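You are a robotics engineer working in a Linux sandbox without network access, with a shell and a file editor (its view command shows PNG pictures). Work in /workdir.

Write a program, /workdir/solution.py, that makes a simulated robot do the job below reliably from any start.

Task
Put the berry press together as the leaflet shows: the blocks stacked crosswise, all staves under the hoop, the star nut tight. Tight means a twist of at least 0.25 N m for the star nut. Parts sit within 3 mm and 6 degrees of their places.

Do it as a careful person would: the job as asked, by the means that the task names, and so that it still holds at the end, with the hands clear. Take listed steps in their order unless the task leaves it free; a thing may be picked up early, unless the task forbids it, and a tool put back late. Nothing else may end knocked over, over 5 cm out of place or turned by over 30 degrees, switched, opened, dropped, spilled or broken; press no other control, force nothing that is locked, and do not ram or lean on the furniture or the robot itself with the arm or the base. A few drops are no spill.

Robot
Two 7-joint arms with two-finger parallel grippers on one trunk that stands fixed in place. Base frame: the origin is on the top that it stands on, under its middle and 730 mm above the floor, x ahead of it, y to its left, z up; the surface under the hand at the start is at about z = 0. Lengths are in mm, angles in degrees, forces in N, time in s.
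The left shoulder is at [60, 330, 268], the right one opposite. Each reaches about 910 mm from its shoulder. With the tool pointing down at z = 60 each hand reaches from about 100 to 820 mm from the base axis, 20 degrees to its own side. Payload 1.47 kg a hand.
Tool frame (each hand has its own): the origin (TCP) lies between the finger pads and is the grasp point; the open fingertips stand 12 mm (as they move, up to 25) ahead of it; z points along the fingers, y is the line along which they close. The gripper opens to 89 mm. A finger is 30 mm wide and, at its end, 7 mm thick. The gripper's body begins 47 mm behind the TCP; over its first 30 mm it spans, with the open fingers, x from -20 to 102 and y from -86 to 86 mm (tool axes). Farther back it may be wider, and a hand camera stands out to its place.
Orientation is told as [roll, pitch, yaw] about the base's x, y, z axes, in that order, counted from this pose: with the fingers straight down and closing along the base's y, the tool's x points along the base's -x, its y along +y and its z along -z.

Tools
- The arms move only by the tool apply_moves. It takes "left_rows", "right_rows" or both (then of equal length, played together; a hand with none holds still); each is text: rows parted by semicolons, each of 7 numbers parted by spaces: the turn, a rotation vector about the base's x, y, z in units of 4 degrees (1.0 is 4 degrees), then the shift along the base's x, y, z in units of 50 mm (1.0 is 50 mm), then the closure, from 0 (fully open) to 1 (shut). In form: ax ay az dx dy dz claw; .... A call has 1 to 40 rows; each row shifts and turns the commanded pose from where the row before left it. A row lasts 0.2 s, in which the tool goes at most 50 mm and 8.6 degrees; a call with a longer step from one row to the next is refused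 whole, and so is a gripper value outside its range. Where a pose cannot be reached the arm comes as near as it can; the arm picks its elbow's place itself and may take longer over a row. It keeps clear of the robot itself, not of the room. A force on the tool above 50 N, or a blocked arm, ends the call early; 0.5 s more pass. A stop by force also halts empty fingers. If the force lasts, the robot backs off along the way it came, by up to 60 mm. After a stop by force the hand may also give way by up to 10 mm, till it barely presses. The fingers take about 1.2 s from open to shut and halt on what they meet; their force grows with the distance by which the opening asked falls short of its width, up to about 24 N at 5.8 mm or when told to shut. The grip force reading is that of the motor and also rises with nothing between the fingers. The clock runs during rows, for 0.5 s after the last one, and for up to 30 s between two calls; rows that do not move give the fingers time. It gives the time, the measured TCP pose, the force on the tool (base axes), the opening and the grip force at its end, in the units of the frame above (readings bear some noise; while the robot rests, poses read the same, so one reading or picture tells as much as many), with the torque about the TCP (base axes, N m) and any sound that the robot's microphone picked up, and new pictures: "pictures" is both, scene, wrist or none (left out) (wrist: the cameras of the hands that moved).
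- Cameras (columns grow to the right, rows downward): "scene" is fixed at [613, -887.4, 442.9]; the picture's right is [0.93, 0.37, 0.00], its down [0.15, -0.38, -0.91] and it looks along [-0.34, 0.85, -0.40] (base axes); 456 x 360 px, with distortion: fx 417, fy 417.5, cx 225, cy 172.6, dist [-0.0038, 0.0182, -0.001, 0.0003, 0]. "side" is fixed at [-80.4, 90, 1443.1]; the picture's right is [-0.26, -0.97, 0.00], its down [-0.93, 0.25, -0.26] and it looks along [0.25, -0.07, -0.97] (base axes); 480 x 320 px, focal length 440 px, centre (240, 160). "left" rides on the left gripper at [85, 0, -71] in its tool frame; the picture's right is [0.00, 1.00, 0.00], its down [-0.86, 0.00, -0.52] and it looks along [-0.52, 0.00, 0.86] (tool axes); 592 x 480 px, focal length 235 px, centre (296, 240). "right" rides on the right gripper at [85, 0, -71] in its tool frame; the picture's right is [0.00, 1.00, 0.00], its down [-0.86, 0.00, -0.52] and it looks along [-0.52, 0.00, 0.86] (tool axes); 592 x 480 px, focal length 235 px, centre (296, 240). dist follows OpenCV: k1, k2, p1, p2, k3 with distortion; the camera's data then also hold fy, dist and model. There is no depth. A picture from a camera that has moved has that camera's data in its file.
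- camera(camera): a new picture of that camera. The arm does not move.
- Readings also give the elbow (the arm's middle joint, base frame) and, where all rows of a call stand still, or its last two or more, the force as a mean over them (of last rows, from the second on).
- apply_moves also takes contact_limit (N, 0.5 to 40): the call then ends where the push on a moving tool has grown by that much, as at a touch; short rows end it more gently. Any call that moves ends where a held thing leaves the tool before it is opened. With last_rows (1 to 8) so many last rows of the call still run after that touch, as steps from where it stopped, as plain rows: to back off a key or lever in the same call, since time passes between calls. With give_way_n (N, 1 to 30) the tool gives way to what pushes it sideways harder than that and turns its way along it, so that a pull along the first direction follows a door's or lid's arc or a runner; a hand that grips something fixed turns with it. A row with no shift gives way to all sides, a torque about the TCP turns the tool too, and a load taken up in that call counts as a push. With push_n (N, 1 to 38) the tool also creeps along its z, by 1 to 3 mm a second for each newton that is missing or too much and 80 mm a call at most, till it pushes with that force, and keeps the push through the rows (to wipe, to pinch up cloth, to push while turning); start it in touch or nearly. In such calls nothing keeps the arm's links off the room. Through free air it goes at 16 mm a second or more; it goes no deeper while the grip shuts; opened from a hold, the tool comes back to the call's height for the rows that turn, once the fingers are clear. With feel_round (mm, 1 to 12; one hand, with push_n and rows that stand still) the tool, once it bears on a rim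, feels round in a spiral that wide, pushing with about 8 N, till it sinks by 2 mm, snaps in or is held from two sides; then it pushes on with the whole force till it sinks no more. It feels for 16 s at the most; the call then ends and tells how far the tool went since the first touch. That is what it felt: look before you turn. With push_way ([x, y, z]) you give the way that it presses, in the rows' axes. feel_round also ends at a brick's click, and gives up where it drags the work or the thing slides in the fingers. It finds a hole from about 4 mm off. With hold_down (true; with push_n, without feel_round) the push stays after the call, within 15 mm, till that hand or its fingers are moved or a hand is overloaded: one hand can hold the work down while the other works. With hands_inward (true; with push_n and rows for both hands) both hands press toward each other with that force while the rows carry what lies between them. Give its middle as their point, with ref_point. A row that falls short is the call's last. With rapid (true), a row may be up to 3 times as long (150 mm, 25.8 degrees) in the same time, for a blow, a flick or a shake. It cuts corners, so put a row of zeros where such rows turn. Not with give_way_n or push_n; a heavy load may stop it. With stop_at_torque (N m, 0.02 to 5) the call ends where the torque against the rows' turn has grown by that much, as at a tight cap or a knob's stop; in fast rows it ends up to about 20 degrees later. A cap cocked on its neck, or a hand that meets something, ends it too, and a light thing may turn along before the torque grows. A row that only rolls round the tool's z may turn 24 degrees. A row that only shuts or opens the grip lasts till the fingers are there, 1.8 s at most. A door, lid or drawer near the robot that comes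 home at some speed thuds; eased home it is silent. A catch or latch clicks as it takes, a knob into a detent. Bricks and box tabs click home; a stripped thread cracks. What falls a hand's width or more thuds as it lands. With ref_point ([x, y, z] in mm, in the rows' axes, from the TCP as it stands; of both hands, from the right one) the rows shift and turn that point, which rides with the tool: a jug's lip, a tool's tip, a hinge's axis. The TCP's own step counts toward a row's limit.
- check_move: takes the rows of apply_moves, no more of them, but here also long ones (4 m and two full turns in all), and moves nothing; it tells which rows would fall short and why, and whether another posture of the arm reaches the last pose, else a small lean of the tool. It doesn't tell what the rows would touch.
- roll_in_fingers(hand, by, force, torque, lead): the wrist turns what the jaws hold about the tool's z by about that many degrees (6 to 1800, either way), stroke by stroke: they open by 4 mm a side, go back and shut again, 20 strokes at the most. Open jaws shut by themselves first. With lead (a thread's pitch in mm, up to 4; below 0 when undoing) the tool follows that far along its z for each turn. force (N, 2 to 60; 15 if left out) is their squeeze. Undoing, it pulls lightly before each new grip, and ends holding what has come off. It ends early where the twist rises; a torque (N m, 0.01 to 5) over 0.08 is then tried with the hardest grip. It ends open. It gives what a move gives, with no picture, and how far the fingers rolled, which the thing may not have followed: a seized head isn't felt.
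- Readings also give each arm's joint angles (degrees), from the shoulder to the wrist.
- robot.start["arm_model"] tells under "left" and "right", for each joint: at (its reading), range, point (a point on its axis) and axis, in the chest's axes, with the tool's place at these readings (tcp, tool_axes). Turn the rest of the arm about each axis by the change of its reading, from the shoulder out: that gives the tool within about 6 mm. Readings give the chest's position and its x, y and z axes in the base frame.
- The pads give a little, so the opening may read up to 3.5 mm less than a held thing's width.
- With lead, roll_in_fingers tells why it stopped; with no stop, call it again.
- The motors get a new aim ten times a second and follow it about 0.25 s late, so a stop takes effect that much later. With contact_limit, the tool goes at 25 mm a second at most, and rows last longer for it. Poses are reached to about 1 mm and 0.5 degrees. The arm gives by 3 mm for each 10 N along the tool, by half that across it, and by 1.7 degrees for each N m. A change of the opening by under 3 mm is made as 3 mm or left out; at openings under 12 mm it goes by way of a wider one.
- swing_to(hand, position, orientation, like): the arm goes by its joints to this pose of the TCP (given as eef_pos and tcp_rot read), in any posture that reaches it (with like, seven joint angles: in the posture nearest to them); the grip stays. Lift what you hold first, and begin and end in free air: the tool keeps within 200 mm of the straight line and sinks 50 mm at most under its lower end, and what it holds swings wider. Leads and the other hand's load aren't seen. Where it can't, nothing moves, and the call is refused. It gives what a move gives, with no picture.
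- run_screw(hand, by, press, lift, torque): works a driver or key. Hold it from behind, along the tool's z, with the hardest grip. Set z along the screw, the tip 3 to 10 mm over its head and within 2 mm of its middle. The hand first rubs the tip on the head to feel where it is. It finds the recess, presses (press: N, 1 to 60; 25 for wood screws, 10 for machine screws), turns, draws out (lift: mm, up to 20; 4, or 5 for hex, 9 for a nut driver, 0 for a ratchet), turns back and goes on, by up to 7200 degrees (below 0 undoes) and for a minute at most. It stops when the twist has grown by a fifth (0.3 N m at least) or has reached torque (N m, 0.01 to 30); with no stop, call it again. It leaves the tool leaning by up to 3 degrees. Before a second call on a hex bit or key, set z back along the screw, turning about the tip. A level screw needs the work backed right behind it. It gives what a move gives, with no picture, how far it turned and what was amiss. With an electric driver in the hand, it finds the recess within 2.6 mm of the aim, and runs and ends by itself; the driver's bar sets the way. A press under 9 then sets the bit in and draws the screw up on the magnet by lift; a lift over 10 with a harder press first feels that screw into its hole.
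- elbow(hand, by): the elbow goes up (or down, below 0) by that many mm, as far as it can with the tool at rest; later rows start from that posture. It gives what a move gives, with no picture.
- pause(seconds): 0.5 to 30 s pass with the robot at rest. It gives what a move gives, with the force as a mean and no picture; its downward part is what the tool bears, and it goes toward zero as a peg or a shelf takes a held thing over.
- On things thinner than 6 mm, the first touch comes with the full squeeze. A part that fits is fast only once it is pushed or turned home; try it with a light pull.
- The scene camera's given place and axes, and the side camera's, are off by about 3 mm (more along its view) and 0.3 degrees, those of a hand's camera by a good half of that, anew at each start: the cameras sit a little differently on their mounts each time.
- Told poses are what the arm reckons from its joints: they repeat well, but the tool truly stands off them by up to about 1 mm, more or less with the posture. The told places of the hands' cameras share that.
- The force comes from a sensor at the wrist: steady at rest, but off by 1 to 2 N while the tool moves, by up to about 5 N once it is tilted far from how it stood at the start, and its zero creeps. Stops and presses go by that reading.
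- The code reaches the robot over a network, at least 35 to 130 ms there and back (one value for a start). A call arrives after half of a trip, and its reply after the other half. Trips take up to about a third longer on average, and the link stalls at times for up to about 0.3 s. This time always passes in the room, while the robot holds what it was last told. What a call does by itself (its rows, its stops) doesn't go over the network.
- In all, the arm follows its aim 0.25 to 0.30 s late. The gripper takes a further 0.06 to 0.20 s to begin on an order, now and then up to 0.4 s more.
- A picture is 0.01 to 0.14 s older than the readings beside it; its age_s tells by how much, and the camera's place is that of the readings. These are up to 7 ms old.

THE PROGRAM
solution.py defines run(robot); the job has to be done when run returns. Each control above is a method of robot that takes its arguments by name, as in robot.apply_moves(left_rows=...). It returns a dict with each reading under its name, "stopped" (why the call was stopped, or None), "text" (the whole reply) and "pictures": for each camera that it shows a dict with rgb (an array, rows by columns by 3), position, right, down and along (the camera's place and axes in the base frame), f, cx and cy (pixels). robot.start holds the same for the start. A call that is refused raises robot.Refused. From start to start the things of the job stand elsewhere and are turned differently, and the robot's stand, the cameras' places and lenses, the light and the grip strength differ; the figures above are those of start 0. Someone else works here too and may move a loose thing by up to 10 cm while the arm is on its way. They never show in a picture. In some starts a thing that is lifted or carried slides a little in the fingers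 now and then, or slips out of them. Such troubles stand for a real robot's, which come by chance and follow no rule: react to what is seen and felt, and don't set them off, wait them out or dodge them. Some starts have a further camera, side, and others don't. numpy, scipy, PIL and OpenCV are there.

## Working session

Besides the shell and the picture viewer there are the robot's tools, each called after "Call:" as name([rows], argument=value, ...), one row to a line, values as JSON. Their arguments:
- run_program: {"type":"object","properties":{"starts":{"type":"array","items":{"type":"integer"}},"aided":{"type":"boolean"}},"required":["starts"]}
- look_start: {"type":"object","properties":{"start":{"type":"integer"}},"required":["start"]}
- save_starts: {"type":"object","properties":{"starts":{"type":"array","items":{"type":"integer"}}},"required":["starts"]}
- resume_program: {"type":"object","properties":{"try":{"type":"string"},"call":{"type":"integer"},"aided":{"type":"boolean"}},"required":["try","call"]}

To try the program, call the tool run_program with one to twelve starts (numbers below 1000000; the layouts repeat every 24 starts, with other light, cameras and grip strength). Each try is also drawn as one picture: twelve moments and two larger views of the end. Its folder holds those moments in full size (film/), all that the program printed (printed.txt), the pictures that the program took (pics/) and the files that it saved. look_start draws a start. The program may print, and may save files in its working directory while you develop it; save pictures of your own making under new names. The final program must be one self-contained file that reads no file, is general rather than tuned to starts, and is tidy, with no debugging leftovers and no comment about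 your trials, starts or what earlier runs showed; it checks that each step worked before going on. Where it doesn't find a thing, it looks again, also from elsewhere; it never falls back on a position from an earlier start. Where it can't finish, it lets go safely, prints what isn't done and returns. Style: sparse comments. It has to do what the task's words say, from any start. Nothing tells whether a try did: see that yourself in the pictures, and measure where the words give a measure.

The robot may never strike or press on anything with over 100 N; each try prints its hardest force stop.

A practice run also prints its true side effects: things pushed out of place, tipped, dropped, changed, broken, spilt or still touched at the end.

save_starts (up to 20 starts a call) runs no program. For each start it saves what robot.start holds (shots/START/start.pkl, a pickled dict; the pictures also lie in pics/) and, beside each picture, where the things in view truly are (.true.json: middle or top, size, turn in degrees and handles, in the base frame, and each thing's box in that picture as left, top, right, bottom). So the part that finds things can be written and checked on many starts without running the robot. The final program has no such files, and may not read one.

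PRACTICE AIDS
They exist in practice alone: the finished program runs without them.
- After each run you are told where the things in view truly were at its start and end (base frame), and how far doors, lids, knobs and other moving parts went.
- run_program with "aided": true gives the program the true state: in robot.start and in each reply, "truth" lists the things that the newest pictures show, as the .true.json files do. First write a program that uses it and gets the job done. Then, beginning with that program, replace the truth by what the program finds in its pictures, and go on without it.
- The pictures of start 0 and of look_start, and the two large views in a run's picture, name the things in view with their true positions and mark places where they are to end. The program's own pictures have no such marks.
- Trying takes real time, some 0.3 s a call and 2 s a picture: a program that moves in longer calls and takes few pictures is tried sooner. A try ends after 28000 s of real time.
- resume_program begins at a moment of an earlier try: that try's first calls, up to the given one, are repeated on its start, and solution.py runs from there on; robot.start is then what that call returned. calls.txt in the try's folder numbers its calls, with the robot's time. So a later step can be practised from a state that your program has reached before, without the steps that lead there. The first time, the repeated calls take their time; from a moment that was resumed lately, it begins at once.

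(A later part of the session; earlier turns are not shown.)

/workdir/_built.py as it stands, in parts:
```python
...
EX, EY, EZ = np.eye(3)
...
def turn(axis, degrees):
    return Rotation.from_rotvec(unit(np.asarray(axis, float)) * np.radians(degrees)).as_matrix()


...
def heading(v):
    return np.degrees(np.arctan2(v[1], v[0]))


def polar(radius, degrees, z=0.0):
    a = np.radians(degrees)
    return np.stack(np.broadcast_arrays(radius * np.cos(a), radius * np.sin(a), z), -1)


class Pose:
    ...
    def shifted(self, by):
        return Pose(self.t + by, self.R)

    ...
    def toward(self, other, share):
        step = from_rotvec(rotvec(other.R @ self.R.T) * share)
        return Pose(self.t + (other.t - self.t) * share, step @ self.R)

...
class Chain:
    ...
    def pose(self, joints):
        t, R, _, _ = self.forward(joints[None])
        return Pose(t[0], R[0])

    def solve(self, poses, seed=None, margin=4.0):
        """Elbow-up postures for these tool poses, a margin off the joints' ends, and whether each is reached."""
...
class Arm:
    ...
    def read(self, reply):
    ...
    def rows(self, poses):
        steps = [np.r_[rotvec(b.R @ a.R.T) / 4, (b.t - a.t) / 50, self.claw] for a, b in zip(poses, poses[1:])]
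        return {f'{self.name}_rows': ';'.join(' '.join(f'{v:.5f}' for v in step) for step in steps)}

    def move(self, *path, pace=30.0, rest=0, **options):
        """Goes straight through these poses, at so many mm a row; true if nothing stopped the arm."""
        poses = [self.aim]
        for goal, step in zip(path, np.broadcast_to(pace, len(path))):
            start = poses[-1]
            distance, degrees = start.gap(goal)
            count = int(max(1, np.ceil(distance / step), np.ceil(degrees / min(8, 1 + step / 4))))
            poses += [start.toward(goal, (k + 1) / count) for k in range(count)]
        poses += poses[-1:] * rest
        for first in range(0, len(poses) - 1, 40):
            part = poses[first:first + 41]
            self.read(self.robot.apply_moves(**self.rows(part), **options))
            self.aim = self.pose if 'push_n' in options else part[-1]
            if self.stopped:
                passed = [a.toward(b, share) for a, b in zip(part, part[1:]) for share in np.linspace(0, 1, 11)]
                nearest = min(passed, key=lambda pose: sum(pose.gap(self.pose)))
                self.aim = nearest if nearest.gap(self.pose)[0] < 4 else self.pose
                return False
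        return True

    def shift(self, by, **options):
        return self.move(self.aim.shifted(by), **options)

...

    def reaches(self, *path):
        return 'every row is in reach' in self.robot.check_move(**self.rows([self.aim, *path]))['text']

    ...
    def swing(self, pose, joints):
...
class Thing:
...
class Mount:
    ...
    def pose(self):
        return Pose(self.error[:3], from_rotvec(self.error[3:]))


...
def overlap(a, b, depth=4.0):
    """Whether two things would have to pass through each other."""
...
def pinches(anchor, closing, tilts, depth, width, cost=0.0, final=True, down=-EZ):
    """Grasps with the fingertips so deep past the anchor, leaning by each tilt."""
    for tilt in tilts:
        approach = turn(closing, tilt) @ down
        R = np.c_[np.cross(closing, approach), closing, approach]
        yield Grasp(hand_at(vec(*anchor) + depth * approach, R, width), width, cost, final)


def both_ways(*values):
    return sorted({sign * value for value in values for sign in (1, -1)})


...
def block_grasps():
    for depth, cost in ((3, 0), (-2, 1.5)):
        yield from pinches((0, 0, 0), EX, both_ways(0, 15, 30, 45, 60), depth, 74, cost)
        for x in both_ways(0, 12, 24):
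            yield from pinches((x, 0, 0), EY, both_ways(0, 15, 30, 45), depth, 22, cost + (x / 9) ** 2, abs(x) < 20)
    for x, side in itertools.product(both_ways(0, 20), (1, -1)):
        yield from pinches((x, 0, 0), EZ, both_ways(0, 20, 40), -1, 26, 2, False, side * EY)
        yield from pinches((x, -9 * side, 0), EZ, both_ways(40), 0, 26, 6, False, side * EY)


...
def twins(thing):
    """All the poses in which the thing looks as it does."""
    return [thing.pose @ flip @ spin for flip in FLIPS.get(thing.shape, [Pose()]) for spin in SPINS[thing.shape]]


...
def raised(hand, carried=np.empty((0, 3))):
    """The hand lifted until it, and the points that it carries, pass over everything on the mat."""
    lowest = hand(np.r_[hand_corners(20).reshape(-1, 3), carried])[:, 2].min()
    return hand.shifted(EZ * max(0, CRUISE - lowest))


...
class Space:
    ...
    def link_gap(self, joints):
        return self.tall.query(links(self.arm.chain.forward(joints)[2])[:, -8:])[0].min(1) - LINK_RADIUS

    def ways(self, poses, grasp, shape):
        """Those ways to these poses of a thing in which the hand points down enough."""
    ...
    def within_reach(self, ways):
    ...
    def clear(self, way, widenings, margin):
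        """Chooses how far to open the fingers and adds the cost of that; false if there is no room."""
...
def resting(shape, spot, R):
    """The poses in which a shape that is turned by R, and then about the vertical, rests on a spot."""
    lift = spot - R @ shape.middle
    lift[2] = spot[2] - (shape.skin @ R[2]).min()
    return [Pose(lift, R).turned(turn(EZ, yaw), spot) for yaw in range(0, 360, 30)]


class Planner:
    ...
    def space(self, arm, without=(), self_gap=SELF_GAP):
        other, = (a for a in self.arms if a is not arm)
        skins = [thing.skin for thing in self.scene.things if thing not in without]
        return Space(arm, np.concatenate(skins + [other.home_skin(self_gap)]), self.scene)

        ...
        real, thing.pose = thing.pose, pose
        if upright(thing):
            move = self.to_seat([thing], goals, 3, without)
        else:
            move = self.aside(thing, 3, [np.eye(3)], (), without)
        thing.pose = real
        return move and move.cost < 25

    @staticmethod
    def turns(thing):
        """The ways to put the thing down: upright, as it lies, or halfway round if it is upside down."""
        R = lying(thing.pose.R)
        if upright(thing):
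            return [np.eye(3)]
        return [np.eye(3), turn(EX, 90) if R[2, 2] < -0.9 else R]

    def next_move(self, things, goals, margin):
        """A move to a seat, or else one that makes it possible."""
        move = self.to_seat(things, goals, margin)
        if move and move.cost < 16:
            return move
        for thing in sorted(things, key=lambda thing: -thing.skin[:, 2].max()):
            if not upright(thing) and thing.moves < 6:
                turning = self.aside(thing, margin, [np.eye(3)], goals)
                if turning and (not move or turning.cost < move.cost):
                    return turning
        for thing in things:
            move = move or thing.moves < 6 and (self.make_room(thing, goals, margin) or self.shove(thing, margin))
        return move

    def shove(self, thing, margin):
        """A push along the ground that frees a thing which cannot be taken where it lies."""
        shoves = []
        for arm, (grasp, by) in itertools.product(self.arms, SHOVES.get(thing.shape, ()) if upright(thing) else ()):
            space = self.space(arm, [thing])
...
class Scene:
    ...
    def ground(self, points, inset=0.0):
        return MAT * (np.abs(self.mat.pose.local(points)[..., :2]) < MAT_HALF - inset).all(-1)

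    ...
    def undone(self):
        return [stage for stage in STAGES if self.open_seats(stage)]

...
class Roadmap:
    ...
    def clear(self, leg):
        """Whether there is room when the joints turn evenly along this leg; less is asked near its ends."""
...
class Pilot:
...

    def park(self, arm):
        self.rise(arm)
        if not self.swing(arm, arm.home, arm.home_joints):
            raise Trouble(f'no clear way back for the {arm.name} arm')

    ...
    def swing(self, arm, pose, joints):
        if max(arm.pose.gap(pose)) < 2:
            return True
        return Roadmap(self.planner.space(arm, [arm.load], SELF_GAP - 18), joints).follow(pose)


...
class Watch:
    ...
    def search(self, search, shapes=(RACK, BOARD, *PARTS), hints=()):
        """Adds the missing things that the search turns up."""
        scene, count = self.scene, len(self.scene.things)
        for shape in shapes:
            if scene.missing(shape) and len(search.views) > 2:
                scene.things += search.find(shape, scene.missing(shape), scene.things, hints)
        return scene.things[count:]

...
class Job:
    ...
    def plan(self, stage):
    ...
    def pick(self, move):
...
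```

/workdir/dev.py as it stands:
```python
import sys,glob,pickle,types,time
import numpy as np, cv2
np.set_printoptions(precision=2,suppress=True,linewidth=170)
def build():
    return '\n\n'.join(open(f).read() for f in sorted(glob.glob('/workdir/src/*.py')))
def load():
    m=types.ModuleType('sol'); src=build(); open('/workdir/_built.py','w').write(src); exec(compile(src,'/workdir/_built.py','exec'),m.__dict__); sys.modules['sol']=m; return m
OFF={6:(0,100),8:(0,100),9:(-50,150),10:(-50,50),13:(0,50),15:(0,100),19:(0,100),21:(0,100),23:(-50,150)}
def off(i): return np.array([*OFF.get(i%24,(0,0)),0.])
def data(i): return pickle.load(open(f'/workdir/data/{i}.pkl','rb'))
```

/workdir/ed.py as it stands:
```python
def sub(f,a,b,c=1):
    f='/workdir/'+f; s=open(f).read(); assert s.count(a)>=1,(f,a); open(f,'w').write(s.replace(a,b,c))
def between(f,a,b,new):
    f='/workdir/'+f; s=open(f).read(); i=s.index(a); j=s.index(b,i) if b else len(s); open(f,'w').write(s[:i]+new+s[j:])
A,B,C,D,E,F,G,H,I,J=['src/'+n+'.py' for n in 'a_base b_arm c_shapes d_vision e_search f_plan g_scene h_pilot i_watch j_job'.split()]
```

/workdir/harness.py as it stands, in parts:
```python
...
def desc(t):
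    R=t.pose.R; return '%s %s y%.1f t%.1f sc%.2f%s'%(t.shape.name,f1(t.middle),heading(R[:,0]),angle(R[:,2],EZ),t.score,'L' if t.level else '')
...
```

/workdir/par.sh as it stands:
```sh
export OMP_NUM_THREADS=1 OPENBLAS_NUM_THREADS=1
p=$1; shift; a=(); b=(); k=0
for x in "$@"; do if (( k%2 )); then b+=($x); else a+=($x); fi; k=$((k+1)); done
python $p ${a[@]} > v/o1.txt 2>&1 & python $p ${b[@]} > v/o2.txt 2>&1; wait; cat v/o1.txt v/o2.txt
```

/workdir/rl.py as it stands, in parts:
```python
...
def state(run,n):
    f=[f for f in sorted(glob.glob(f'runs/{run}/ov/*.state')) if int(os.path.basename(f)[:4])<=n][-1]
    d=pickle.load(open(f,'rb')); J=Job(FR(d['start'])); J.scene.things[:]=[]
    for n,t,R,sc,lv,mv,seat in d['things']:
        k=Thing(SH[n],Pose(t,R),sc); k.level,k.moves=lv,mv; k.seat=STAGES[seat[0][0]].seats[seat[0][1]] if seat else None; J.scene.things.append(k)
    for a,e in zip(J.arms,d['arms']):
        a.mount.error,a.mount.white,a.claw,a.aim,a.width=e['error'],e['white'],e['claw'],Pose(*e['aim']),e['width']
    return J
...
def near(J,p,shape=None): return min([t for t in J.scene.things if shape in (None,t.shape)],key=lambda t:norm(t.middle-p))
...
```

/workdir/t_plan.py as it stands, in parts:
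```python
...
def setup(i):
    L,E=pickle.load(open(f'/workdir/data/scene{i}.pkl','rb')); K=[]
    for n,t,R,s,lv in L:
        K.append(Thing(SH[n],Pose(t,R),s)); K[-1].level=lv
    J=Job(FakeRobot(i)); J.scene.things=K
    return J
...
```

```bash
cd /workdir && cat > solution.py <<'E'
import sys; sys.path.insert(0,'/workdir')
import dev,pickle,numpy as np
S=dev.load(); globals().update({k:v for k,v in S.__dict__.items() if not k.startswith('__')})
def run(robot):
    st=pickle.load(open('/workdir/runs/056_start141/ov/0338_plan.state','rb'))['start']
    class P:
        start={**st,**robot.start}; Refused=robot.Refused
        def __getattr__(s,n): return getattr(robot,n)
    a=Arm(P(),'left'); a.claw=1.0
    def show(t): print(t,a.pose.t.round(1),a.joints,a.stopped)
    show('start'); print('elbow',robot.start['left_elbow'])
    for d in ((0,0,10),(0,0,50),(10,0,10),(-10,0,10),(0,10,10),(0,-10,10),(20,0,50),(0,0,-5)):
        print(d,robot.check_move(**a.rows([a.aim,a.aim.shifted(d)]))['text'][:150])
    print(a.chain.solve([a.pose])[0].round(), a.chain.solve([a.pose],a.joints)[0].round())
    for by in (30,-60):
        r=a.read(robot.elbow(hand='left',by=by)); a.aim=a.pose; show('elbow %d'%by); print(r['text'][:200].split('\n')[0],r['left_elbow'])
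        print(robot.check_move(**a.rows([a.aim,a.aim.shifted((0,0,160))]))['text'][:150])
    a.shift(30*EZ,pace=6); show('up')
    top=raised(a.pose); (j,),ok=a.chain.solve([top]); print(j,ok)
    print(a.swing(top,j)); show('swing')
E
```

```text
(no output)
```

Call:
resume_program(try="056_start141", call=350)

```text
start 141: the program ran to its end; ended at 518 s after 14 calls; force stops 0; side effects: press block is still touched; picture: runs/057_start141/film.png
truly, at the start (base frame, mm): round strainer middle [362.0, 223.0, 18.0], turned 104.0 degrees; half pressing plate middle [391.0, 360.0, 16.0], turned -90.0 degrees; half pressing plate middle [295.0, 414.0, 16.0], turned -121.0 degrees; press block middle [154.0, 288.0, 11.0], turned 95.0 degrees; press block middle [169.0, 158.0, 19.0], turned 113.0 degrees; press block middle [171.0, -207.0, 20.0], turned 155.0 degrees; press block middle [161.0, -292.0, 18.0], turned 141.0 degrees; red thrust disc middle [390.0, -145.0, 13.0], turned -90.0 degrees; basket stave middle [465.0, 95.0, 58.0], turned -116.0 degrees; basket stave middle [556.0, 71.0, 6.0], turned -20.0 degrees; basket stave middle [484.0, 442.0, 58.0], turned -166.0 degrees; basket stave middle [384.0, 441.0, 58.0], turned -36.0 degrees; basket stave middle [496.0, 266.0, 58.0], turned -78.0 degrees; basket stave middle [474.0, 10.0, 58.0], turned 21.0 degrees; basket stave middle [485.0, -34.0, 58.0], turned 128.0 degrees; basket stave middle [506.0, -207.0, 58.0], turned 33.0 degrees
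truly, at the end (base frame, mm): round strainer middle [340.0, 24.0, 46.0], turned 95.0 degrees; half pressing plate middle [367.0, 27.0, 48.0], turned -89.0 degrees; half pressing plate middle [315.0, 26.0, 48.0], turned 90.0 degrees; press block middle [154.0, 288.0, 183.0], turned 94.0 degrees; press block middle [169.0, 158.0, 19.0], turned 113.0 degrees; press block middle [339.0, 45.0, 69.0], turned 180.0 degrees; press block middle [161.0, -292.0, 18.0], turned 141.0 degrees; red thrust disc middle [390.0, -145.0, 13.0], turned -90.0 degrees; basket stave middle [465.0, 95.0, 58.0], turned -116.0 degrees; basket stave middle [556.0, 71.0, 6.0], turned -20.0 degrees; basket stave middle [484.0, 442.0, 58.0], turned -166.0 degrees; basket stave middle [384.0, 441.0, 58.0], turned -36.0 degrees; basket stave middle [496.0, 266.0, 58.0], turned -78.0 degrees; basket stave middle [474.0, 10.0, 58.0], turned 21.0 degrees; basket stave middle [485.0, -34.0, 58.0], turned 128.0 degrees; basket stave middle [506.0, -207.0, 58.0], turned 33.0 degrees
start [168.9 289.5  32.8] [  92.   -12.4  -89.4  162.3   -5.    62.8 -164.4] None
elbow [114.9, 391.0, 554.0]
(0, 0, 10) left hand would fall short: row 1 (row 1: the arm would meet the robot's body; short by 10.0 mm and 0.0 degrees; no clear posture reaches the last pos
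(0, 0, 50) left hand would fall short: row 1 (row 1: the arm would meet the robot's body; short by 50.0 mm and 0.0 degrees; no clear posture reaches the last pos
(10, 0, 10) every row is in reach
(-10, 0, 10) left hand would fall short: row 1 (row 1: the arm would meet the robot's body; short by 14.0 mm and 0.0 degrees; no clear posture reaches the last pos
(0, 10, 10) left hand would fall short: row 1 (row 1: the arm would meet the robot's body; short by 13.0 mm and 0.0 degrees; no clear posture reaches the last pos
(0, -10, 10) left hand would fall short: row 1 (row 1: the arm would meet the robot's body; short by 14.0 mm and 0.0 degrees; no clear posture reaches the last pos
(20, 0, 50) every row is in reach
(0, 0, -5) every row is in reach
[[  84.   -5.  -79.  163.    3.   63. -171.]] [[  92.  -12.  -89.  162.   -5.   63. -164.]]
elbow 30 [168.8 289.5  32.8] [  88.5   -4.9  -83.3  162.3    3.2   62.6 -171.6] None
time: 512.7 [112.0, 350.1, 561.0]
left hand would fall short: row 1 (row 1: the arm would meet the robot's body; short by 160.0 mm and 0.0 degrees; another posture of the arm reaches t
elbow -60 [169.  289.5  32.8] [  90.5  -36.3  -95.4  160.9  -28.2   69.6 -143.4] None
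time: 514.2 [113.9, 506.9, 501.0]
left hand would fall short: row 1 (row 1: the arm would meet the robot's body; short by 160.0 mm and 0.0 degrees; another posture of the arm reaches t
up [168.9 289.5  32.9] [  90.5  -36.2  -95.4  160.9  -28.1   69.5 -143.5] None
[   8.02  -29.39   -2.29  153.      6.12  100.81 -171.  ] [ True]
True
swing [168.6 289.2 196.5] [   9.8  -29.5   -3.9  153.     5.8  100.7 -170.5] None
```

```bash
cd /workdir && python - <<'E'
from ed import *
between(B,'''    def move(self, *path, pace=30.0''','''        for first in range(0, len(poses) - 1, 40):''','''    def steps(self, path, pace):
        """The poses on a straight way through those of the path, so many mm apart."""
        poses = [self.aim]
        for goal, step in zip(path, np.broadcast_to(pace, len(path))):
            start = poses[-1]
            distance, degrees = start.gap(goal)
            count = int(max(1, np.ceil(distance / step), np.ceil(degrees / min(8, 1 + step / 4))))
            poses += [start.toward(goal, (k + 1) / count) for k in range(count)]
        return poses

    def move(self, *path, pace=30.0, rest=0, **options):
        """Goes along the path, at so many mm a row; true if nothing stopped the arm."""
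        poses = self.steps(path, pace)
        poses += poses[-1:] * rest
''')
sub(B,'''    def reaches(self, *path):
        return 'every row is in reach' in self.robot.check_move(**self.rows([self.aim, *path]))['text']''','''    def reaches(self, *path, pace=30.0):
        return 'every row is in reach' in self.robot.check_move(**self.rows(self.steps(path, pace)[:41]))['text']''')
between(H,'''    @staticmethod
    def rise(arm):''','''    def park(self, arm):''','''    @staticmethod
    def rise(arm):
        """Lifts the hand over everything on the mat: straight up, else aslant, else in another posture."""
        top = raised(arm.aim, arm.carried)
        height = top.t[2] - arm.aim.t[2]
        if height <= 8:
            return
        if arm.reaches(top):
            return arm.go(top)
        outward = heading(top.t - arm.chain.points[0])
        for (by, lift), bearing in itertools.product(((12, 50), (25, 50), (30, 25), (55, 35)), (0, 60, -60, 180)):
            aside = polar(by, outward + bearing)
            path = arm.aim.shifted(aside + EZ * min(lift, height)), top.shifted(aside)
            if arm.reaches(*path, pace=(8, 25)):
                return arm.go(*path, pace=(8, 25), contact_limit=10)
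        if not arm.swing(top, arm.chain.solve([top])[0][0]):
            arm.go(top)

''')
E
cat > /tmp/t198.py <<'E'
import sys; sys.path.insert(0,'/workdir')
from rl import *
J=state('056_start198',453); sc=J.scene
th=near(J,vec(-1,-70,11),BLOCK); print(desc(th),th.moves)
for arm in J.arms:
    sp=J.planner.space(arm,[th]); poses=twins(th); n=[0,0,0]
    res=[]
    for g in GRASPS[BLOCK]:
        W=sp.ways(poses,g,BLOCK); n[0]+=len(W)
        for w in W:
            gap=max(sp.gap(w.hand,g.width,min(89,g.width+e)) for e in (9,15))
            if gap>-3:
                (hi,),ok1=arm.chain.solve([w.top]); (lo,),ok2=arm.chain.solve([w.hand],hi,0)
                res.append((gap,g.width,w.hand.R[:,2].round(2),w.hand.R[:,0].round(2),ok1[0],ok2[0],lo.round(),sp.link_gap(lo[None])[0].round(),np.abs(hi-lo).max().round()))
    print(arm.name,n,len(res))
    for r in sorted(res,key=lambda r:-r[0])[:25]: print('  %.1f'%r[0],*r[1:])
E
python /tmp/t198.py
```

```text
block       [ -1.1 -70.1  11. ] yaw -176.7 tilt  90.0 sc 0.68 0
left [94, 0, 0] 0
right [94, 0, 0] 3
  22.7 74 [-0.04  0.71 -0.71] [-0.04  0.71  0.71] False True [ -95.   17. -147.  180. -160.   28. -175.] -20.0 216.0
  20.2 74 [-0.03  0.5  -0.87] [ 0.05 -0.86 -0.5 ] False False [ -37. -116. -175.  181.  -98.  178. -175.] -51.0 176.0
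  17.9 74 [-0.03  0.5  -0.87] [ 0.05 -0.86 -0.5 ] False False [  83.  -90. -145.  181. -126.   73. -175.] -53.0 147.0
```

```bash
cd /workdir && python - <<'E'
from ed import *
sub(F,'''        yield from pinches((0, 0, 0), EX, both_ways(0, 15, 30, 45, 60), depth, 74, cost)
''','''        yield from pinches((0, 0, 0), EX, both_ways(0, 15, 30, 45, 60), depth, 74, cost)
        yield from pinches((0, 0, 0), EX, both_ways(75, 90), depth, 74, cost + 3, False)
''')
E
cat > /tmp/t198b.py <<'E'
import sys; sys.path.insert(0,'/workdir')
from rl import *
J=state('056_start198',453); sc=J.scene
t=time.time(); m=J.plan(sc.undone()[0]); print(time.time()-t,m.arm.name,m.pick.hand.R[:,2].round(2),m.pick.joints.round(),m.pick.gap,m.cost,m.put.pose.t)
E
python /tmp/t198b.py; cat t_slips.py | head -40; cat t_grasp.py | head -40
```

```text
import glob,re,collections,numpy as np
tot=collections.Counter(); rows=[]; nruns=0; carry=collections.Counter()
for f in sorted(glob.glob('runs/0*/log.txt')):
    L=open(f).read().split('\n'); part=None; press=None; prev=None; n=0; c=0; inj=-99
    for i,l in enumerate(L):
        m=re.search(r'PLAN .*?\ds ([a-z ]+) \(([-\d. ]+)\)',l)
        if m: part=m.group(1); src=np.array(m.group(2).split(),float); c+=1; fin='final' in l
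        m=re.search(r'^.{15}      (base|press)\S* \(([-\d. ]+)\)',l)
        if m and press is None: press=np.array(m.group(2).split(),float)
        m=re.search(r'\. (\w+) ([lr]) \(([-\d. ]+)\)',l)
        if 'INJECT drop' in l: inj=i
        if m:
            p=np.array(m.group(3).split(),float)
            if 'held thing left' in l and i-inj>5 and press is not None:
                rows.append((f[5:-8],part,m.group(1),'r %3.0f'%np.hypot(*(p-press)[:2]),'z %3.0f'%p[2],'from pick %3.0f'%np.hypot(*(p-src)[:2]),'prev z %3.0f'%prev[2], 'prev r %3.0f'%np.hypot(*(prev-press)[:2]),l[:5])); n+=1
            prev=p
    if c>15: carry[n]+=1
for r in rows: print(*r)
print(carry, collections.Counter(r[1] for r in rows))
import glob,re,sys,collections
rows=[]
for f in sorted(glob.glob('runs/*/log.txt')):
    r=f.split('/')[1]
    if int(r[:3])<int(sys.argv[1]): continue
    L=open(f).read().split('\n')
    for i,l in enumerate(L):
        m=re.search(r'PLAN .*?s (half plate|block|stave|strainer|thrust disc|hoop|star nut) \(.* t([\d.]+) sc.*cost ([\d.]+) ([\d.]+) ([\d.]+) w ([\d.]+) op ([\d.]+) .*tilt (\d+) (\d+)',l)
        if not m: continue
        ops=[];seen=False;res='?'
        for k in L[i+1:i+40]:
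            if ' refine ' in k: seen=True
            elif seen and '. apply' in k: ops.append((float(re.search(r'op ([\d.]+)',k).group(1)),k))
            if 'TROUBLE' in k: res='trouble';break
            if '  load ' in k: res='ok';break
        if len(ops)>=2: rows.append((m.group(1),float(m.group(4)),float(m.group(6)),int(m.group(8)),float(m.group(2)),res,ops[1][0],r,l[:4],'limit' in ops[1][1],len(ops)))
C=collections.defaultdict(list)
for x in rows: C[x[:3]].append(x)
for k,v in sorted(C.items()):
    bad=[x for x in v if not -5<x[6]-x[2]<3]
    import numpy as np
    good=[x[6] for x in v if x not in bad]
    print(k,len(v),'missed',len(bad),'op',np.percentile(good,(0,50,100)).round(1) if good else '', 'later trouble',sum(x[5]=='trouble' for x in v if x not in bad))
    for x in bad: print('      ',x[3:])Traceback (most recent call last):
  File "/tmp/t198b.py", line 4, in <module>
    t=time.time(); m=J.plan(sc.undone()[0]); print(time.time()-t,m.arm.name,m.pick.hand.R[:,2].round(2),m.pick.joints.round(),m.pick.gap,m.cost,m.put.pose.t)
                     ~~~~~~^^^^^^^^^^^^^^^^
  File "/workdir/_built.py", line 2223, in plan
    raise Lost(intruders or things)
sol.Lost: could not make out or take hold of: block
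```

```bash
cd /workdir && python /tmp/t198.py
```

```text
block       [ -1.1 -70.1  11. ] yaw -176.7 tilt  90.0 sc 0.68 0
left [110, 0, 0] 2
  7.2 74 [-0.01  0.26 -0.97] [ 0.06 -0.96 -0.26] True True [ 97.  19.   0. 128.   4.  48.   8.] -27.0 27.0
  6.9 74 [-0.01  0.26 -0.97] [ 0.06 -0.96 -0.26] True True [ 97.  19.   0. 127.   4.  49.   8.] -24.0 26.0
right [110, 0, 0] 5
  22.7 74 [-0.04  0.71 -0.71] [-0.04  0.71  0.71] False True [ -95.   17. -147.  180. -160.   28. -175.] -20.0 216.0
  20.2 74 [-0.03  0.5  -0.87] [ 0.05 -0.86 -0.5 ] False False [ -37. -116. -175.  181.  -98.  178. -175.] -51.0 176.0
  17.9 74 [-0.03  0.5  -0.87] [ 0.05 -0.86 -0.5 ] False False [  83.  -90. -145.  181. -126.   73. -175.] -53.0 147.0
  11.9 74 [-0.01  0.26 -0.97] [ 0.06 -0.96 -0.26] True False [  93.  -16.   10.  181.   -9.   -1. -161.] -26.0 56.0
  10.6 74 [-0.01  0.26 -0.97] [ 0.06 -0.96 -0.26] True False [  90.  -14.   14.  181.   -8.   -3. -161.] -23.0 57.0
```

```bash
cd /workdir && cat > t_land.py <<'E'
import glob,re,collections,numpy as np
rows=[]
for f in sorted(glob.glob('runs/0[345]*/log.txt')):
    L=open(f).read().split('\n'); part=None; prev=None; inj=-99
    for i,l in enumerate(L):
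        m=re.search(r'PLAN .*?\ds ([a-z ]+) \(([-\d. ]+)\)',l)
        if m: part=m.group(1); src=np.array(m.group(2).split(),float); start=int(l[5:10]); grip=None
        m=re.search(r'\. (\w+) ([lr]) \(([-\d. ]+)\)',l)
        if 'INJECT drop' in l: inj=i
        if m:
            p=np.array(m.group(3).split(),float); t=int(l[5:10])
            if 'held thing left' in l and i-inj>5:
                land=None; pos=None
                for k in L[i:i+140]:
                    mm=re.search(r'FIND \(\[array\(\[([^\]]*)\]',k)
                    if mm and pos is None: pos=np.array(mm.group(1).split(','),float)
                    mm=re.match(r'.{15}      ([a-z ]+) \(([-\d. ]+)\) y\S+ t(\S+)',k)
                    if mm and mm.group(1)==part and 'LOOSE' not in k:
                        q=np.array(mm.group(2).split(),float)
                        if pos is not None and (land is None or np.hypot(*(q-pos)[:2])<np.hypot(*(land-pos)[:2])): land=q
                    if ' PLAN ' in k: break
                if land is not None: rows.append((part,m.group(1),f[5:-8],'z %3.0f'%pos[2],'moved %3.0f'%np.hypot(*(p-prev)[:2]),'fell %3.0f'%np.hypot(*(land-pos)[:2]),'from pick %3.0f'%np.hypot(*(land-src)[:2]),land.round(),'dt',t-pt))
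            prev=p; pt=t
for r in sorted(rows,key=lambda r:r[:2]): print(*r)
print(len(rows))
E
python t_land.py
```

```text
block apply 047_start72 z 149 moved   1 fell   1 from pick   3 [228.  98.  21.] dt 2
block apply 047_start75 z  49 moved   3 fell  14 from pick   9 [218. 102.  21.] dt 1
block apply 047_start75 z  49 moved   1 fell  14 from pick   9 [218. 102.  21.] dt 1
block apply 049_start69 z 163 moved   0 fell   1 from pick  67 [226. 194.  21.] dt 1
block apply 051_start90 z 106 moved   1 fell   2 from pick 278 [224.  97.  19.] dt 4
block apply 054_start126 z  45 moved   0 fell   2 from pick   1 [188. 397.  21.] dt 2
block apply 054_start126 z  45 moved   1 fell   2 from pick   1 [188. 397.  21.] dt 1
block apply 054_start130 z 156 moved   1 fell  36 from pick  37 [92. 86. 11.] dt 2
block apply 056_start142 z 182 moved   0 fell   0 from pick   1 [334. 123.  20.] dt 3
block swing 045_start46 z 190 moved 267 fell 102 from pick 171 [339.  97.  21.] dt 2
block swing 045_start46 z 191 moved  68 fell  34 from pick  90 [ 206. -443.   19.] dt 3
block swing 047_start70 z 201 moved 186 fell  12 from pick 194 [278. 272.  21.] dt 4
block swing 055_start114 z 213 moved   0 fell  62 from pick 270 [ 422. -307.   19.] dt 3
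block swing 056_start198 z 219 moved 117 fell 180 from pick 268 [ -1. -70.  11.] dt 2
half plate apply 045_start47 z  33 moved   1 fell   4 from pick   5 [202. 461.  16.] dt 1
half plate apply 047_start67 z  59 moved   9 fell  10 from pick 352 [316.  29.  47.] dt 1
half plate apply 047_start68 z  46 moved   1 fell   4 from pick   3 [306. 264.  16.] dt 2
half plate apply 047_start72 z 170 moved   1 fell   6 from pick   7 [282. 316.  16.] dt 3
half plate apply 050_start80 z 143 moved   1 fell  58 from pick  58 [356. 462.  14.] dt 2
half plate apply 051_start90 z 165 moved   1 fell   6 from pick   6 [390. 266.  16.] dt 3
half plate apply 051_start90 z 177 moved   1 fell   7 from pick   7 [389. 273.  16.] dt 3
half plate apply 054_start115 z  57 moved   4 fell   8 from pick 449 [315.  16.  48.] dt 1
half plate apply 054_start119 z  59 moved  11 fell   5 from pick 398 [316.  78.  47.] dt 3
half plate apply 054_start119 z  59 moved   9 fell   5 from pick 398 [316.  78.  47.] dt 1
half plate apply 054_start129 z  64 moved   3 fell   8 from pick 356 [262.  83.  54.] dt 2
half plate apply 055_start114 z 138 moved   1 fell   4 from pick   4 [390. 264.  16.] dt 3
half plate apply 055_start114 z  52 moved   0 fell   0 from pick   1 [244. 150.  16.] dt 1
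half plate apply 055_start159 z 110 moved   1 fell  17 from pick  16 [334. 307.  16.] dt 2
half plate apply 055_start167 z 176 moved   0 fell   6 from pick   7 [340. 404.  16.] dt 3
half plate apply 056_start198 z 175 moved   0 fell   2 from pick   2 [308. 361.  16.] dt 3
half plate swing 051_start90 z 176 moved   0 fell   8 from pick   8 [390. 265.  16.] dt 0
hoop apply 047_start68 z 129 moved   0 fell  14 from pick  14 [ 369. -353.   17.] dt 2
hoop apply 051_start91 z  97 moved   1 fell   5 from pick   6 [ 350. -302.   17.] dt 2
hoop apply 056_start139 z 178 moved   1 fell   9 from pick   8 [ 353. -302.   17.] dt 2
hoop swing 047_start68 z 186 moved  73 fell  35 from pick  38 [ 360. -364.   17.] dt 2
star nut apply 052_start108 z 170 moved   1 fell   0 from pick   0 [ 285. -250.   32.] dt 3
star nut apply 052_start111 z 181 moved   1 fell  16 from pick  19 [ 222. -269.   28.] dt 3
star nut apply 052_start111 z 192 moved   0 fell  17 from pick  16 [ 380. -164.   30.] dt 3
star nut swing 052_start111 z 144 moved   1 fell  48 from pick  79 [342. -94.  28.] dt 1
stave apply 044_start42 z 172 moved   0 fell  41 from pick  40 [569. 147.   6.] dt 3
stave apply 044_start42 z 129 moved   1 fell  66 from pick 177 [192. 121.  23.] dt 5
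stave apply 044_start44 z  98 moved   1 fell   4 from pick   5 [547. 155.  50.] dt 2
stave apply 044_start44 z 168 moved   1 fell  76 from pick  75 [504. -99.  14.] dt 2
stave apply 044_start44 z 168 moved   0 fell   1 from pick   1 [504. -98.  14.] dt 3
stave apply 045_start46 z 218 moved   0 fell  71 from pick  71 [420. 159.  23.] dt 3
stave apply 045_start46 z 158 moved   0 fell   1 from pick   3 [314. 106.  58.] dt 2
stave apply 045_start49 z 123 moved   1 fell  42 from pick  42 [ 428. -200.   14.] dt 3
stave apply 047_start68 z  97 moved   1 fell   6 from pick   7 [ 300. -502.   50.] dt 2
stave apply 047_start70 z  90 moved   1 fell   3 from pick 536 [222.  64.  57.] dt 6
stave apply 047_start70 z  90 moved   0 fell   3 from pick 536 [222.  64.  57.] dt 1
stave apply 047_start76 z 144 moved   0 fell  13 from pick  13 [590. 288.   6.] dt 3
stave apply 047_start76 z 161 moved   1 fell   7 from pick   6 [584. 290.  15.] dt 3
stave apply 050_start82 z 169 moved   0 fell   2 from pick   2 [ 176. -247.   58.] dt 3
stave apply 050_start84 z 146 moved   1 fell  58 from pick  58 [564. 317.  15.] dt 2
stave apply 051_start100 z 186 moved   0 fell   0 from pick 212 [366. 295.  58.] dt 2
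stave apply 051_start90 z 130 moved   1 fell  53 from pick  53 [485. -65.  14.] dt 2
stave apply 051_start91 z 124 moved   0 fell   0 from pick   0 [494. 197.  58.] dt 2
stave apply 052_start103 z 216 moved   1 fell  61 from pick  61 [ 570. -381.    6.] dt 3
stave apply 052_start108 z  80 moved   1 fell   1 from pick 219 [366. 105.  14.] dt 5
stave apply 052_start110 z 219 moved   0 fell   2 from pick   2 [543. 264.  50.] dt 3
stave apply 052_start110 z 219 moved   0 fell   2 from pick   2 [543. 264.  50.] dt 1
stave apply 054_start115 z 218 moved   0 fell  43 from pick  43 [372. 166.  14.] dt 3
stave apply 056_start146 z  69 moved   1 fell   2 from pick   0 [ 560. -203.   13.] dt 2
stave apply 056_start202 z 110 moved   0 fell   9 from pick   9 [415.  83.  58.] dt 1
stave apply 056_start202 z 108 moved   0 fell   2 from pick   2 [ 426. -436.   58.] dt 2
stave swing 050_start84 z 236 moved  41 fell  67 from pick  73 [303.  64.  14.] dt 2
stave swing 054_start115 z 219 moved   0 fell   1 from pick   2 [363. 208.  58.] dt 1
strainer apply 045_start46 z  60 moved   0 fell   1 from pick   0 [392. 100.  17.] dt 2
strainer apply 045_start53 z  60 moved   1 fell   0 from pick   0 [337. 114.  17.] dt 2
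strainer apply 047_start68 z 166 moved   1 fell   3 from pick   2 [360. 113.  17.] dt 3
strainer apply 052_start103 z 178 moved   0 fell   3 from pick   2 [361. 108.  17.] dt 2
strainer apply 052_start105 z 177 moved   0 fell   1 from pick   3 [307. 261.  17.] dt 2
strainer apply 054_start113 z 177 moved   0 fell   3 from pick   3 [400. 102.  17.] dt 3
strainer apply 054_start130 z  47 moved   0 fell   1 from pick   0 [286. 174.  18.] dt 2
strainer apply 056_start141 z 171 moved   0 fell   1 from pick   1 [364. 223.  18.] dt 3
thrust disc apply 047_start75 z 175 moved   0 fell   3 from pick   3 [ 387. -245.   13.] dt 3
thrust disc apply 047_start75 z 175 moved   0 fell   1 from pick   0 [ 387. -245.   13.] dt 3
thrust disc apply 047_start76 z 103 moved   0 fell   1 from pick   2 [ 394. -261.   13.] dt 2
thrust disc apply 051_start92 z  63 moved   6 fell  21 from pick  21 [ 355. -105.   61.] dt 3
thrust disc apply 051_start97 z 140 moved   0 fell   2 from pick   2 [ 391. -242.   13.] dt 2
thrust disc apply 052_start103 z 107 moved   0 fell   1 from pick   1 [ 390. -247.   13.] dt 2
thrust disc apply 052_start111 z 118 moved   1 fell   2 from pick   2 [ 388. -146.   13.] dt 2
82
```

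```bash
cd /workdir && cat > t_dead.py <<'E'
from t_plan import *
def pickable(J,th,margin=-1):
    for arm in J.arms:
        sp=J.planner.space(arm,[th]); poses=twins(th)
        W=[w for g in GRASPS[th.shape] for w in sp.ways(poses,g,th.shape)]
        for w in sp.within_reach(W):
            if sp.clear(w,PICK_WIDENINGS[-1:],margin): return arm.name[0]
    return None
RESTS={'block':(BLOCK,[np.eye(3),turn(EX,90)]),'stave':(STAVE,[turn(EX,90)]),'plate':(PLATE,[np.eye(3)]),'disc':(DISC,[np.eye(3)]),'nut':(NUT,[np.eye(3),turn(EX,180),turn(EX,75)])}
if __name__=='__main__':
  for name in sys.argv[1:]:
    J=setup(0); sc=J.scene; sc.things=[t for t in sc.things if t.shape not in PARTS]
    shape,Rs=RESTS[name]; rng=np.random.default_rng(0); print(name)
    for x in range(680,-100,-40):
        row=''
        for y in range(360,-560,-40):
            ok=n=0
            for k in range(3):
                R=turn(EZ,rng.uniform(0,360))@Rs[k%len(Rs)]; spot=vec(x,y,0); spot[2]=sc.ground(spot[None])[0]
                th=Thing(shape,resting(shape,spot,R)[0])
                if any(cKDTree(o.skin).query(th.skin)[0].min()<2.5 or overlap(th,o) for o in sc.things if o.shape is not UNDERLAY): continue
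                n+=1; ok+=bool(pickable(J,th))
            row+=' '+('#' if not n else '.' if ok==n else 'X' if not ok else 'x')
        print('%4d'%x,row,flush=True)
E
timeout 570 ./par.sh t_dead.py block stave
```

```text
block
 680  . . . . . . # # # # # # # # # # # # . . . . .
 640  . . . . . . # # # # # # # # # # # # . . . . .
 600  . . . . . . # # # # # # # # # # # # . . . . .
 560  . . . . . . . . . . . . . . # # # . . . . . .
 520  . . . . # # # . . . . . . . . # . . . . . . .
 480  . # # # # # # # # . . . . . # # # # # # # # .
 440  . # # # # # # # # # # # # . . # # # # # # . .
 400  . . . . . . . . . # # # # # . . . . . . . . .
 360  . . . . . . . . . # # # # # . . . . . . . . .
 320  . . . . . . . . # # # # # # . . . . . . . . .
 280  . . . . . . . . # # # # # # . . . . . . . . .
 240  . . . . . . . . . # # # # . . . . . . . . . .
 200  . . . . . . . . . . . . . . . . . . . . . . .
 160  . # . . . . . . . . . . . . . . x x x x . . .
 120  # # # . . . . . . . . . . . . . # # # # . . .
  80  # # # X . . . . . . . . . . . # # # # # . . .
  40  # # # # . . . . # # # . . . . . # # # # . . .
   0  # # # . . . . # # # # . . . . . # # # . . . .
 -40  . . . . . . . x # # # . . . . . . . x . . . .
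 -80  . . . . . . . . . . . . . . . . . . . . . . .
stave
 680  . . . . . . # # # # # # # # # # # # . . . . .
 640  . . . . . . # # # # # # # # # # # # . . . . .
 600  . . . . . . # # # # # # # # # # # # . . . . .
 560  . . . . . . . # . . . . . # # x # # . . . . .
 520  . . X # # X # . x . x . . . . X # # X X # . .
 480  . # # # # # # # # . . . . . # # # # # # # # .
 440  x # # # # # # # . # # # # . # # # # # # # # .
 400  . . . . . . . . # # # X # # . . . . . . . . .
 360  x . . . . . . . # # X X X # . . . . . . . . .
 320  x . . . . . . . . # X X # # # . . . . . . . .
 280  x . . . . . . . # # # # # # . . . . . . . . .
 240  x . . . . . . . . . # # # # . . . . . . . . .
 200  . . . . . . . . . . # . . . . . . . . . . . .
 160  . x X x x . x . x . . . x x x x x X . x x . .
 120  # # # . . . . . . . . . . . . . # # # . . . .
  80  # # # # . . . . . . . . . . . . # # # # . . .
  40  # # # . . x x . # # # . x . . . # # # # . . .
   0  # # # . . x x . # # # . x x . . # # # . . . .
 -40  . . . . . x x . # # # X x . . . . . . . . . .
 -80  . . . . . x . . x X . . . . . . . . . . . . .
```

```bash
cd /workdir && grep -n -B4 -A3 'no clear way' runs/056_start143/log.txt | cut -c1-190 | head -60; ./lg 056_start143 0 9999 | grep -n "PLAN\|TROUBLE" | cut -c1-200 | sed -n 5,22p
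```

```text
284- 305   488  716    REFUSED swing_to it found no way there; nothing moved
285- 306   490  718       . swing r (24.7 -228.2 373.3) (0.3 60.0 68.0) F (1.2 -1.9 -1.6) op 82.7 j7 -170 
286- 307   490  718    REFUSED swing_to it found no way there; nothing moved
287- 308   493  719       . swing r (117.8 -193.1 389.9) (-40.7 21.7 -27.0) F (0.3 -1.5 -1.4) op 82.7 j7 -106 
288: 308   493  719 TROUBLE no clear way for the right arm
289- 308   493  723 PLAN upper blocks 4.4s block (18.8 -243.7 12.9) y157.7 t0.0 sc0.70L right ASIDE to (294.3 325.5 20.9) gap 29.7 27.8 cost 11.4 8.6 4.9 w 22 op 44 34 tilt 44 45
290- 309   497  726       . apply r (117.5 -193.2 389.8) (-40.7 21.7 -26.8) F (0.2 -1.5 -1.5) op 44.1 j7 -106 
291- 310   503  730       . swing r (-20.7 -227.2 199.9) (-0.1 44.8 157.5) F (1.5 0.3 0.1) op 44.1 j7 167 
--
309- 330   528  766       . swing r (-20.3 -137.7 250.9) (-0.2 44.6 157.0) F (1.5 0.1 0.0) op 22.5 j7 157 
310- 331   528  766    REFUSED swing_to it found no way there; nothing moved
311- 332   531  771       . swing r (-91.1 -228.8 252.0) (-0.3 44.7 157.1) F (1.6 -0.1 -0.3) op 22.5 j7 170 
312- 333   531  772    REFUSED swing_to it found no way there; nothing moved
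313: 333   531  772 TROUBLE no clear way for the right arm
314- 334   532  773       . apply r (-90.8 -228.4 251.9) (-0.2 44.7 157.1) F (1.7 0.1 -0.3) op 22.5 j7 170 
315- 334   532  773   REPLAN put 2
316- 335   536  781       . swing r (-90.8 -228.5 362.7) (-0.2 44.6 157.1) F (1.1 0.2 -0.2) op 22.5 j7 165 
--
328- 347   539  788    REFUSED swing_to it found no way there; nothing moved
329- 348   539  789    REFUSED swing_to it found no way there; nothing moved
330- 349   539  790    REFUSED swing_to it found no way there; nothing moved
331- 350   539  790    REFUSED swing_to it found no way there; nothing moved
332: 350   539  790 TROUBLE no clear way for the right arm
333- 351   540  791       . apply r (-91.4 -228.2 432.8) (-0.2 44.7 157.1) F (1.5 0.3 -0.4) op 22.5 j7 163 
334- 351   540  791   REPLAN put 2
335- 352   540  793    REFUSED swing_to it found no way there; nothing moved
55: 200   321  509 PLAN lower blocks 1.1s block (99.4 127.5 15.9) y122.6 t24.5 sc0.78 left final to (289.2 96.0 71.1) gap 12.1 4.1 cost 9.2 1.5 4.2 w 74 op 89.0 86 tilt 24 0
63: 221   360  557 PLAN lower blocks 0.5s block (143.0 -209.6 20.9) y-7.6 t0.0 sc0.68L right final to (289.4 53.9 71.1) gap 23.6 4.7 cost 8.0 0.0 9.0 w 74 op 89.0 86 tilt 29 30
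71: 244   399  611 PLAN upper blocks 0.6s block (171.4 351.2 21.0) y99.6 t0.0 sc0.80L left ASIDE to (224.3 355.4 20.8) gap 30.0 30.0 cost 12.0 1.5 8.4 w 74 op 89.0 86 tilt 59 60
78: 267   438  660 PLAN upper blocks 0.3s block (224.6 355.1 20.9) y89.7 t0.0 sc0.64L left final to (269.1 74.5 97.1) gap 30.0 7.1 cost 4.4 0.0 4.2 w 74 op 89.0 86 tilt 29 30
86: 288   471  702 PLAN upper blocks 2.8s block (18.8 -243.7 12.9) y-22.3 t180.0 sc0.70L right ASIDE to (214.4 265.4 20.9) gap 3.3 11.9 cost 46.4 1.5 18.2 w 74 op 83 81 tilt 60 60
95: 308   493  719 TROUBLE no clear way for the right arm
96: 308   493  723 PLAN upper blocks 4.4s block (18.8 -243.7 12.9) y157.7 t0.0 sc0.70L right ASIDE to (294.3 325.5 20.9) gap 29.7 27.8 cost 11.4 8.6 4.9 w 22 op 44 34 tilt 44 45
111: 333   531  772 TROUBLE no clear way for the right arm
112: 334   532  773   REPLAN put 2
127: 350   539  790 TROUBLE no clear way for the right arm
128: 351   540  791   REPLAN put 2
140: 368   564  828 PLAN upper blocks 1.3s block (217.8 265.7 20.9) y1.2 t0.0 sc0.67L left final to (310.8 75.0 97.1) gap 24.8 5.1 cost 12.1 0.0 5.3 w 74 op 89.0 86 tilt 29 30
148: 391   602  876 PLAN thrust disc 0.2s thrust disc (339.6 -94.7 12.8) y-0.0 t0.0 sc0.89L right final to (289.0 75.2 112.6) gap 16.6 6.7 cost 0.7 0.0 0.7 w 58 op 80 70 tilt 0 0
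155: 412   638  927 PLAN staves 0.1s stave (474.6 177.2 49.9) y-98.7 t180.0 sc0.71L left final to (342.1 112.5 91.2) gap 30.0 11.4 cost 0.7 0.0 0.5 w 12 op 34 24 tilt 0 0
162: 434   677  978 PLAN staves 0.1s stave (490.9 433.7 50.0) y-159.1 t180.0 sc0.68L left final to (309.0 135.8 91.2) gap 30.0 7.5 cost 0.2 0.0 0.5 w 12 op 34 24 tilt 0 0
169: 455   711 1015 PLAN staves 0.2s stave (448.9 -247.5 57.9) y90.3 t180.0 sc0.66L right final to (341.0 37.7 91.2) gap 24.4 11.5 cost 0.6 0.0 0.6 w 12 op 34 24 tilt 0 0
176: 475   748 1058 PLAN staves 0.1s stave (419.9 -192.7 57.9) y90.6 t0.0 sc0.68L right final to (310.0 14.3 91.2) gap 30.0 8.6 cost 0.6 0.0 0.8 w 12 op 34 24 tilt 0 0
183: 494   782 1103 PLAN staves 0.1s stave (428.2 512.8 50.0) y-116.4 t0.0 sc0.66L left final to (238.4 37.4 91.2) gap 30.0 10.9 cost 0.5 0.0 0.7 w 12 op 34 24 tilt 0 0
```

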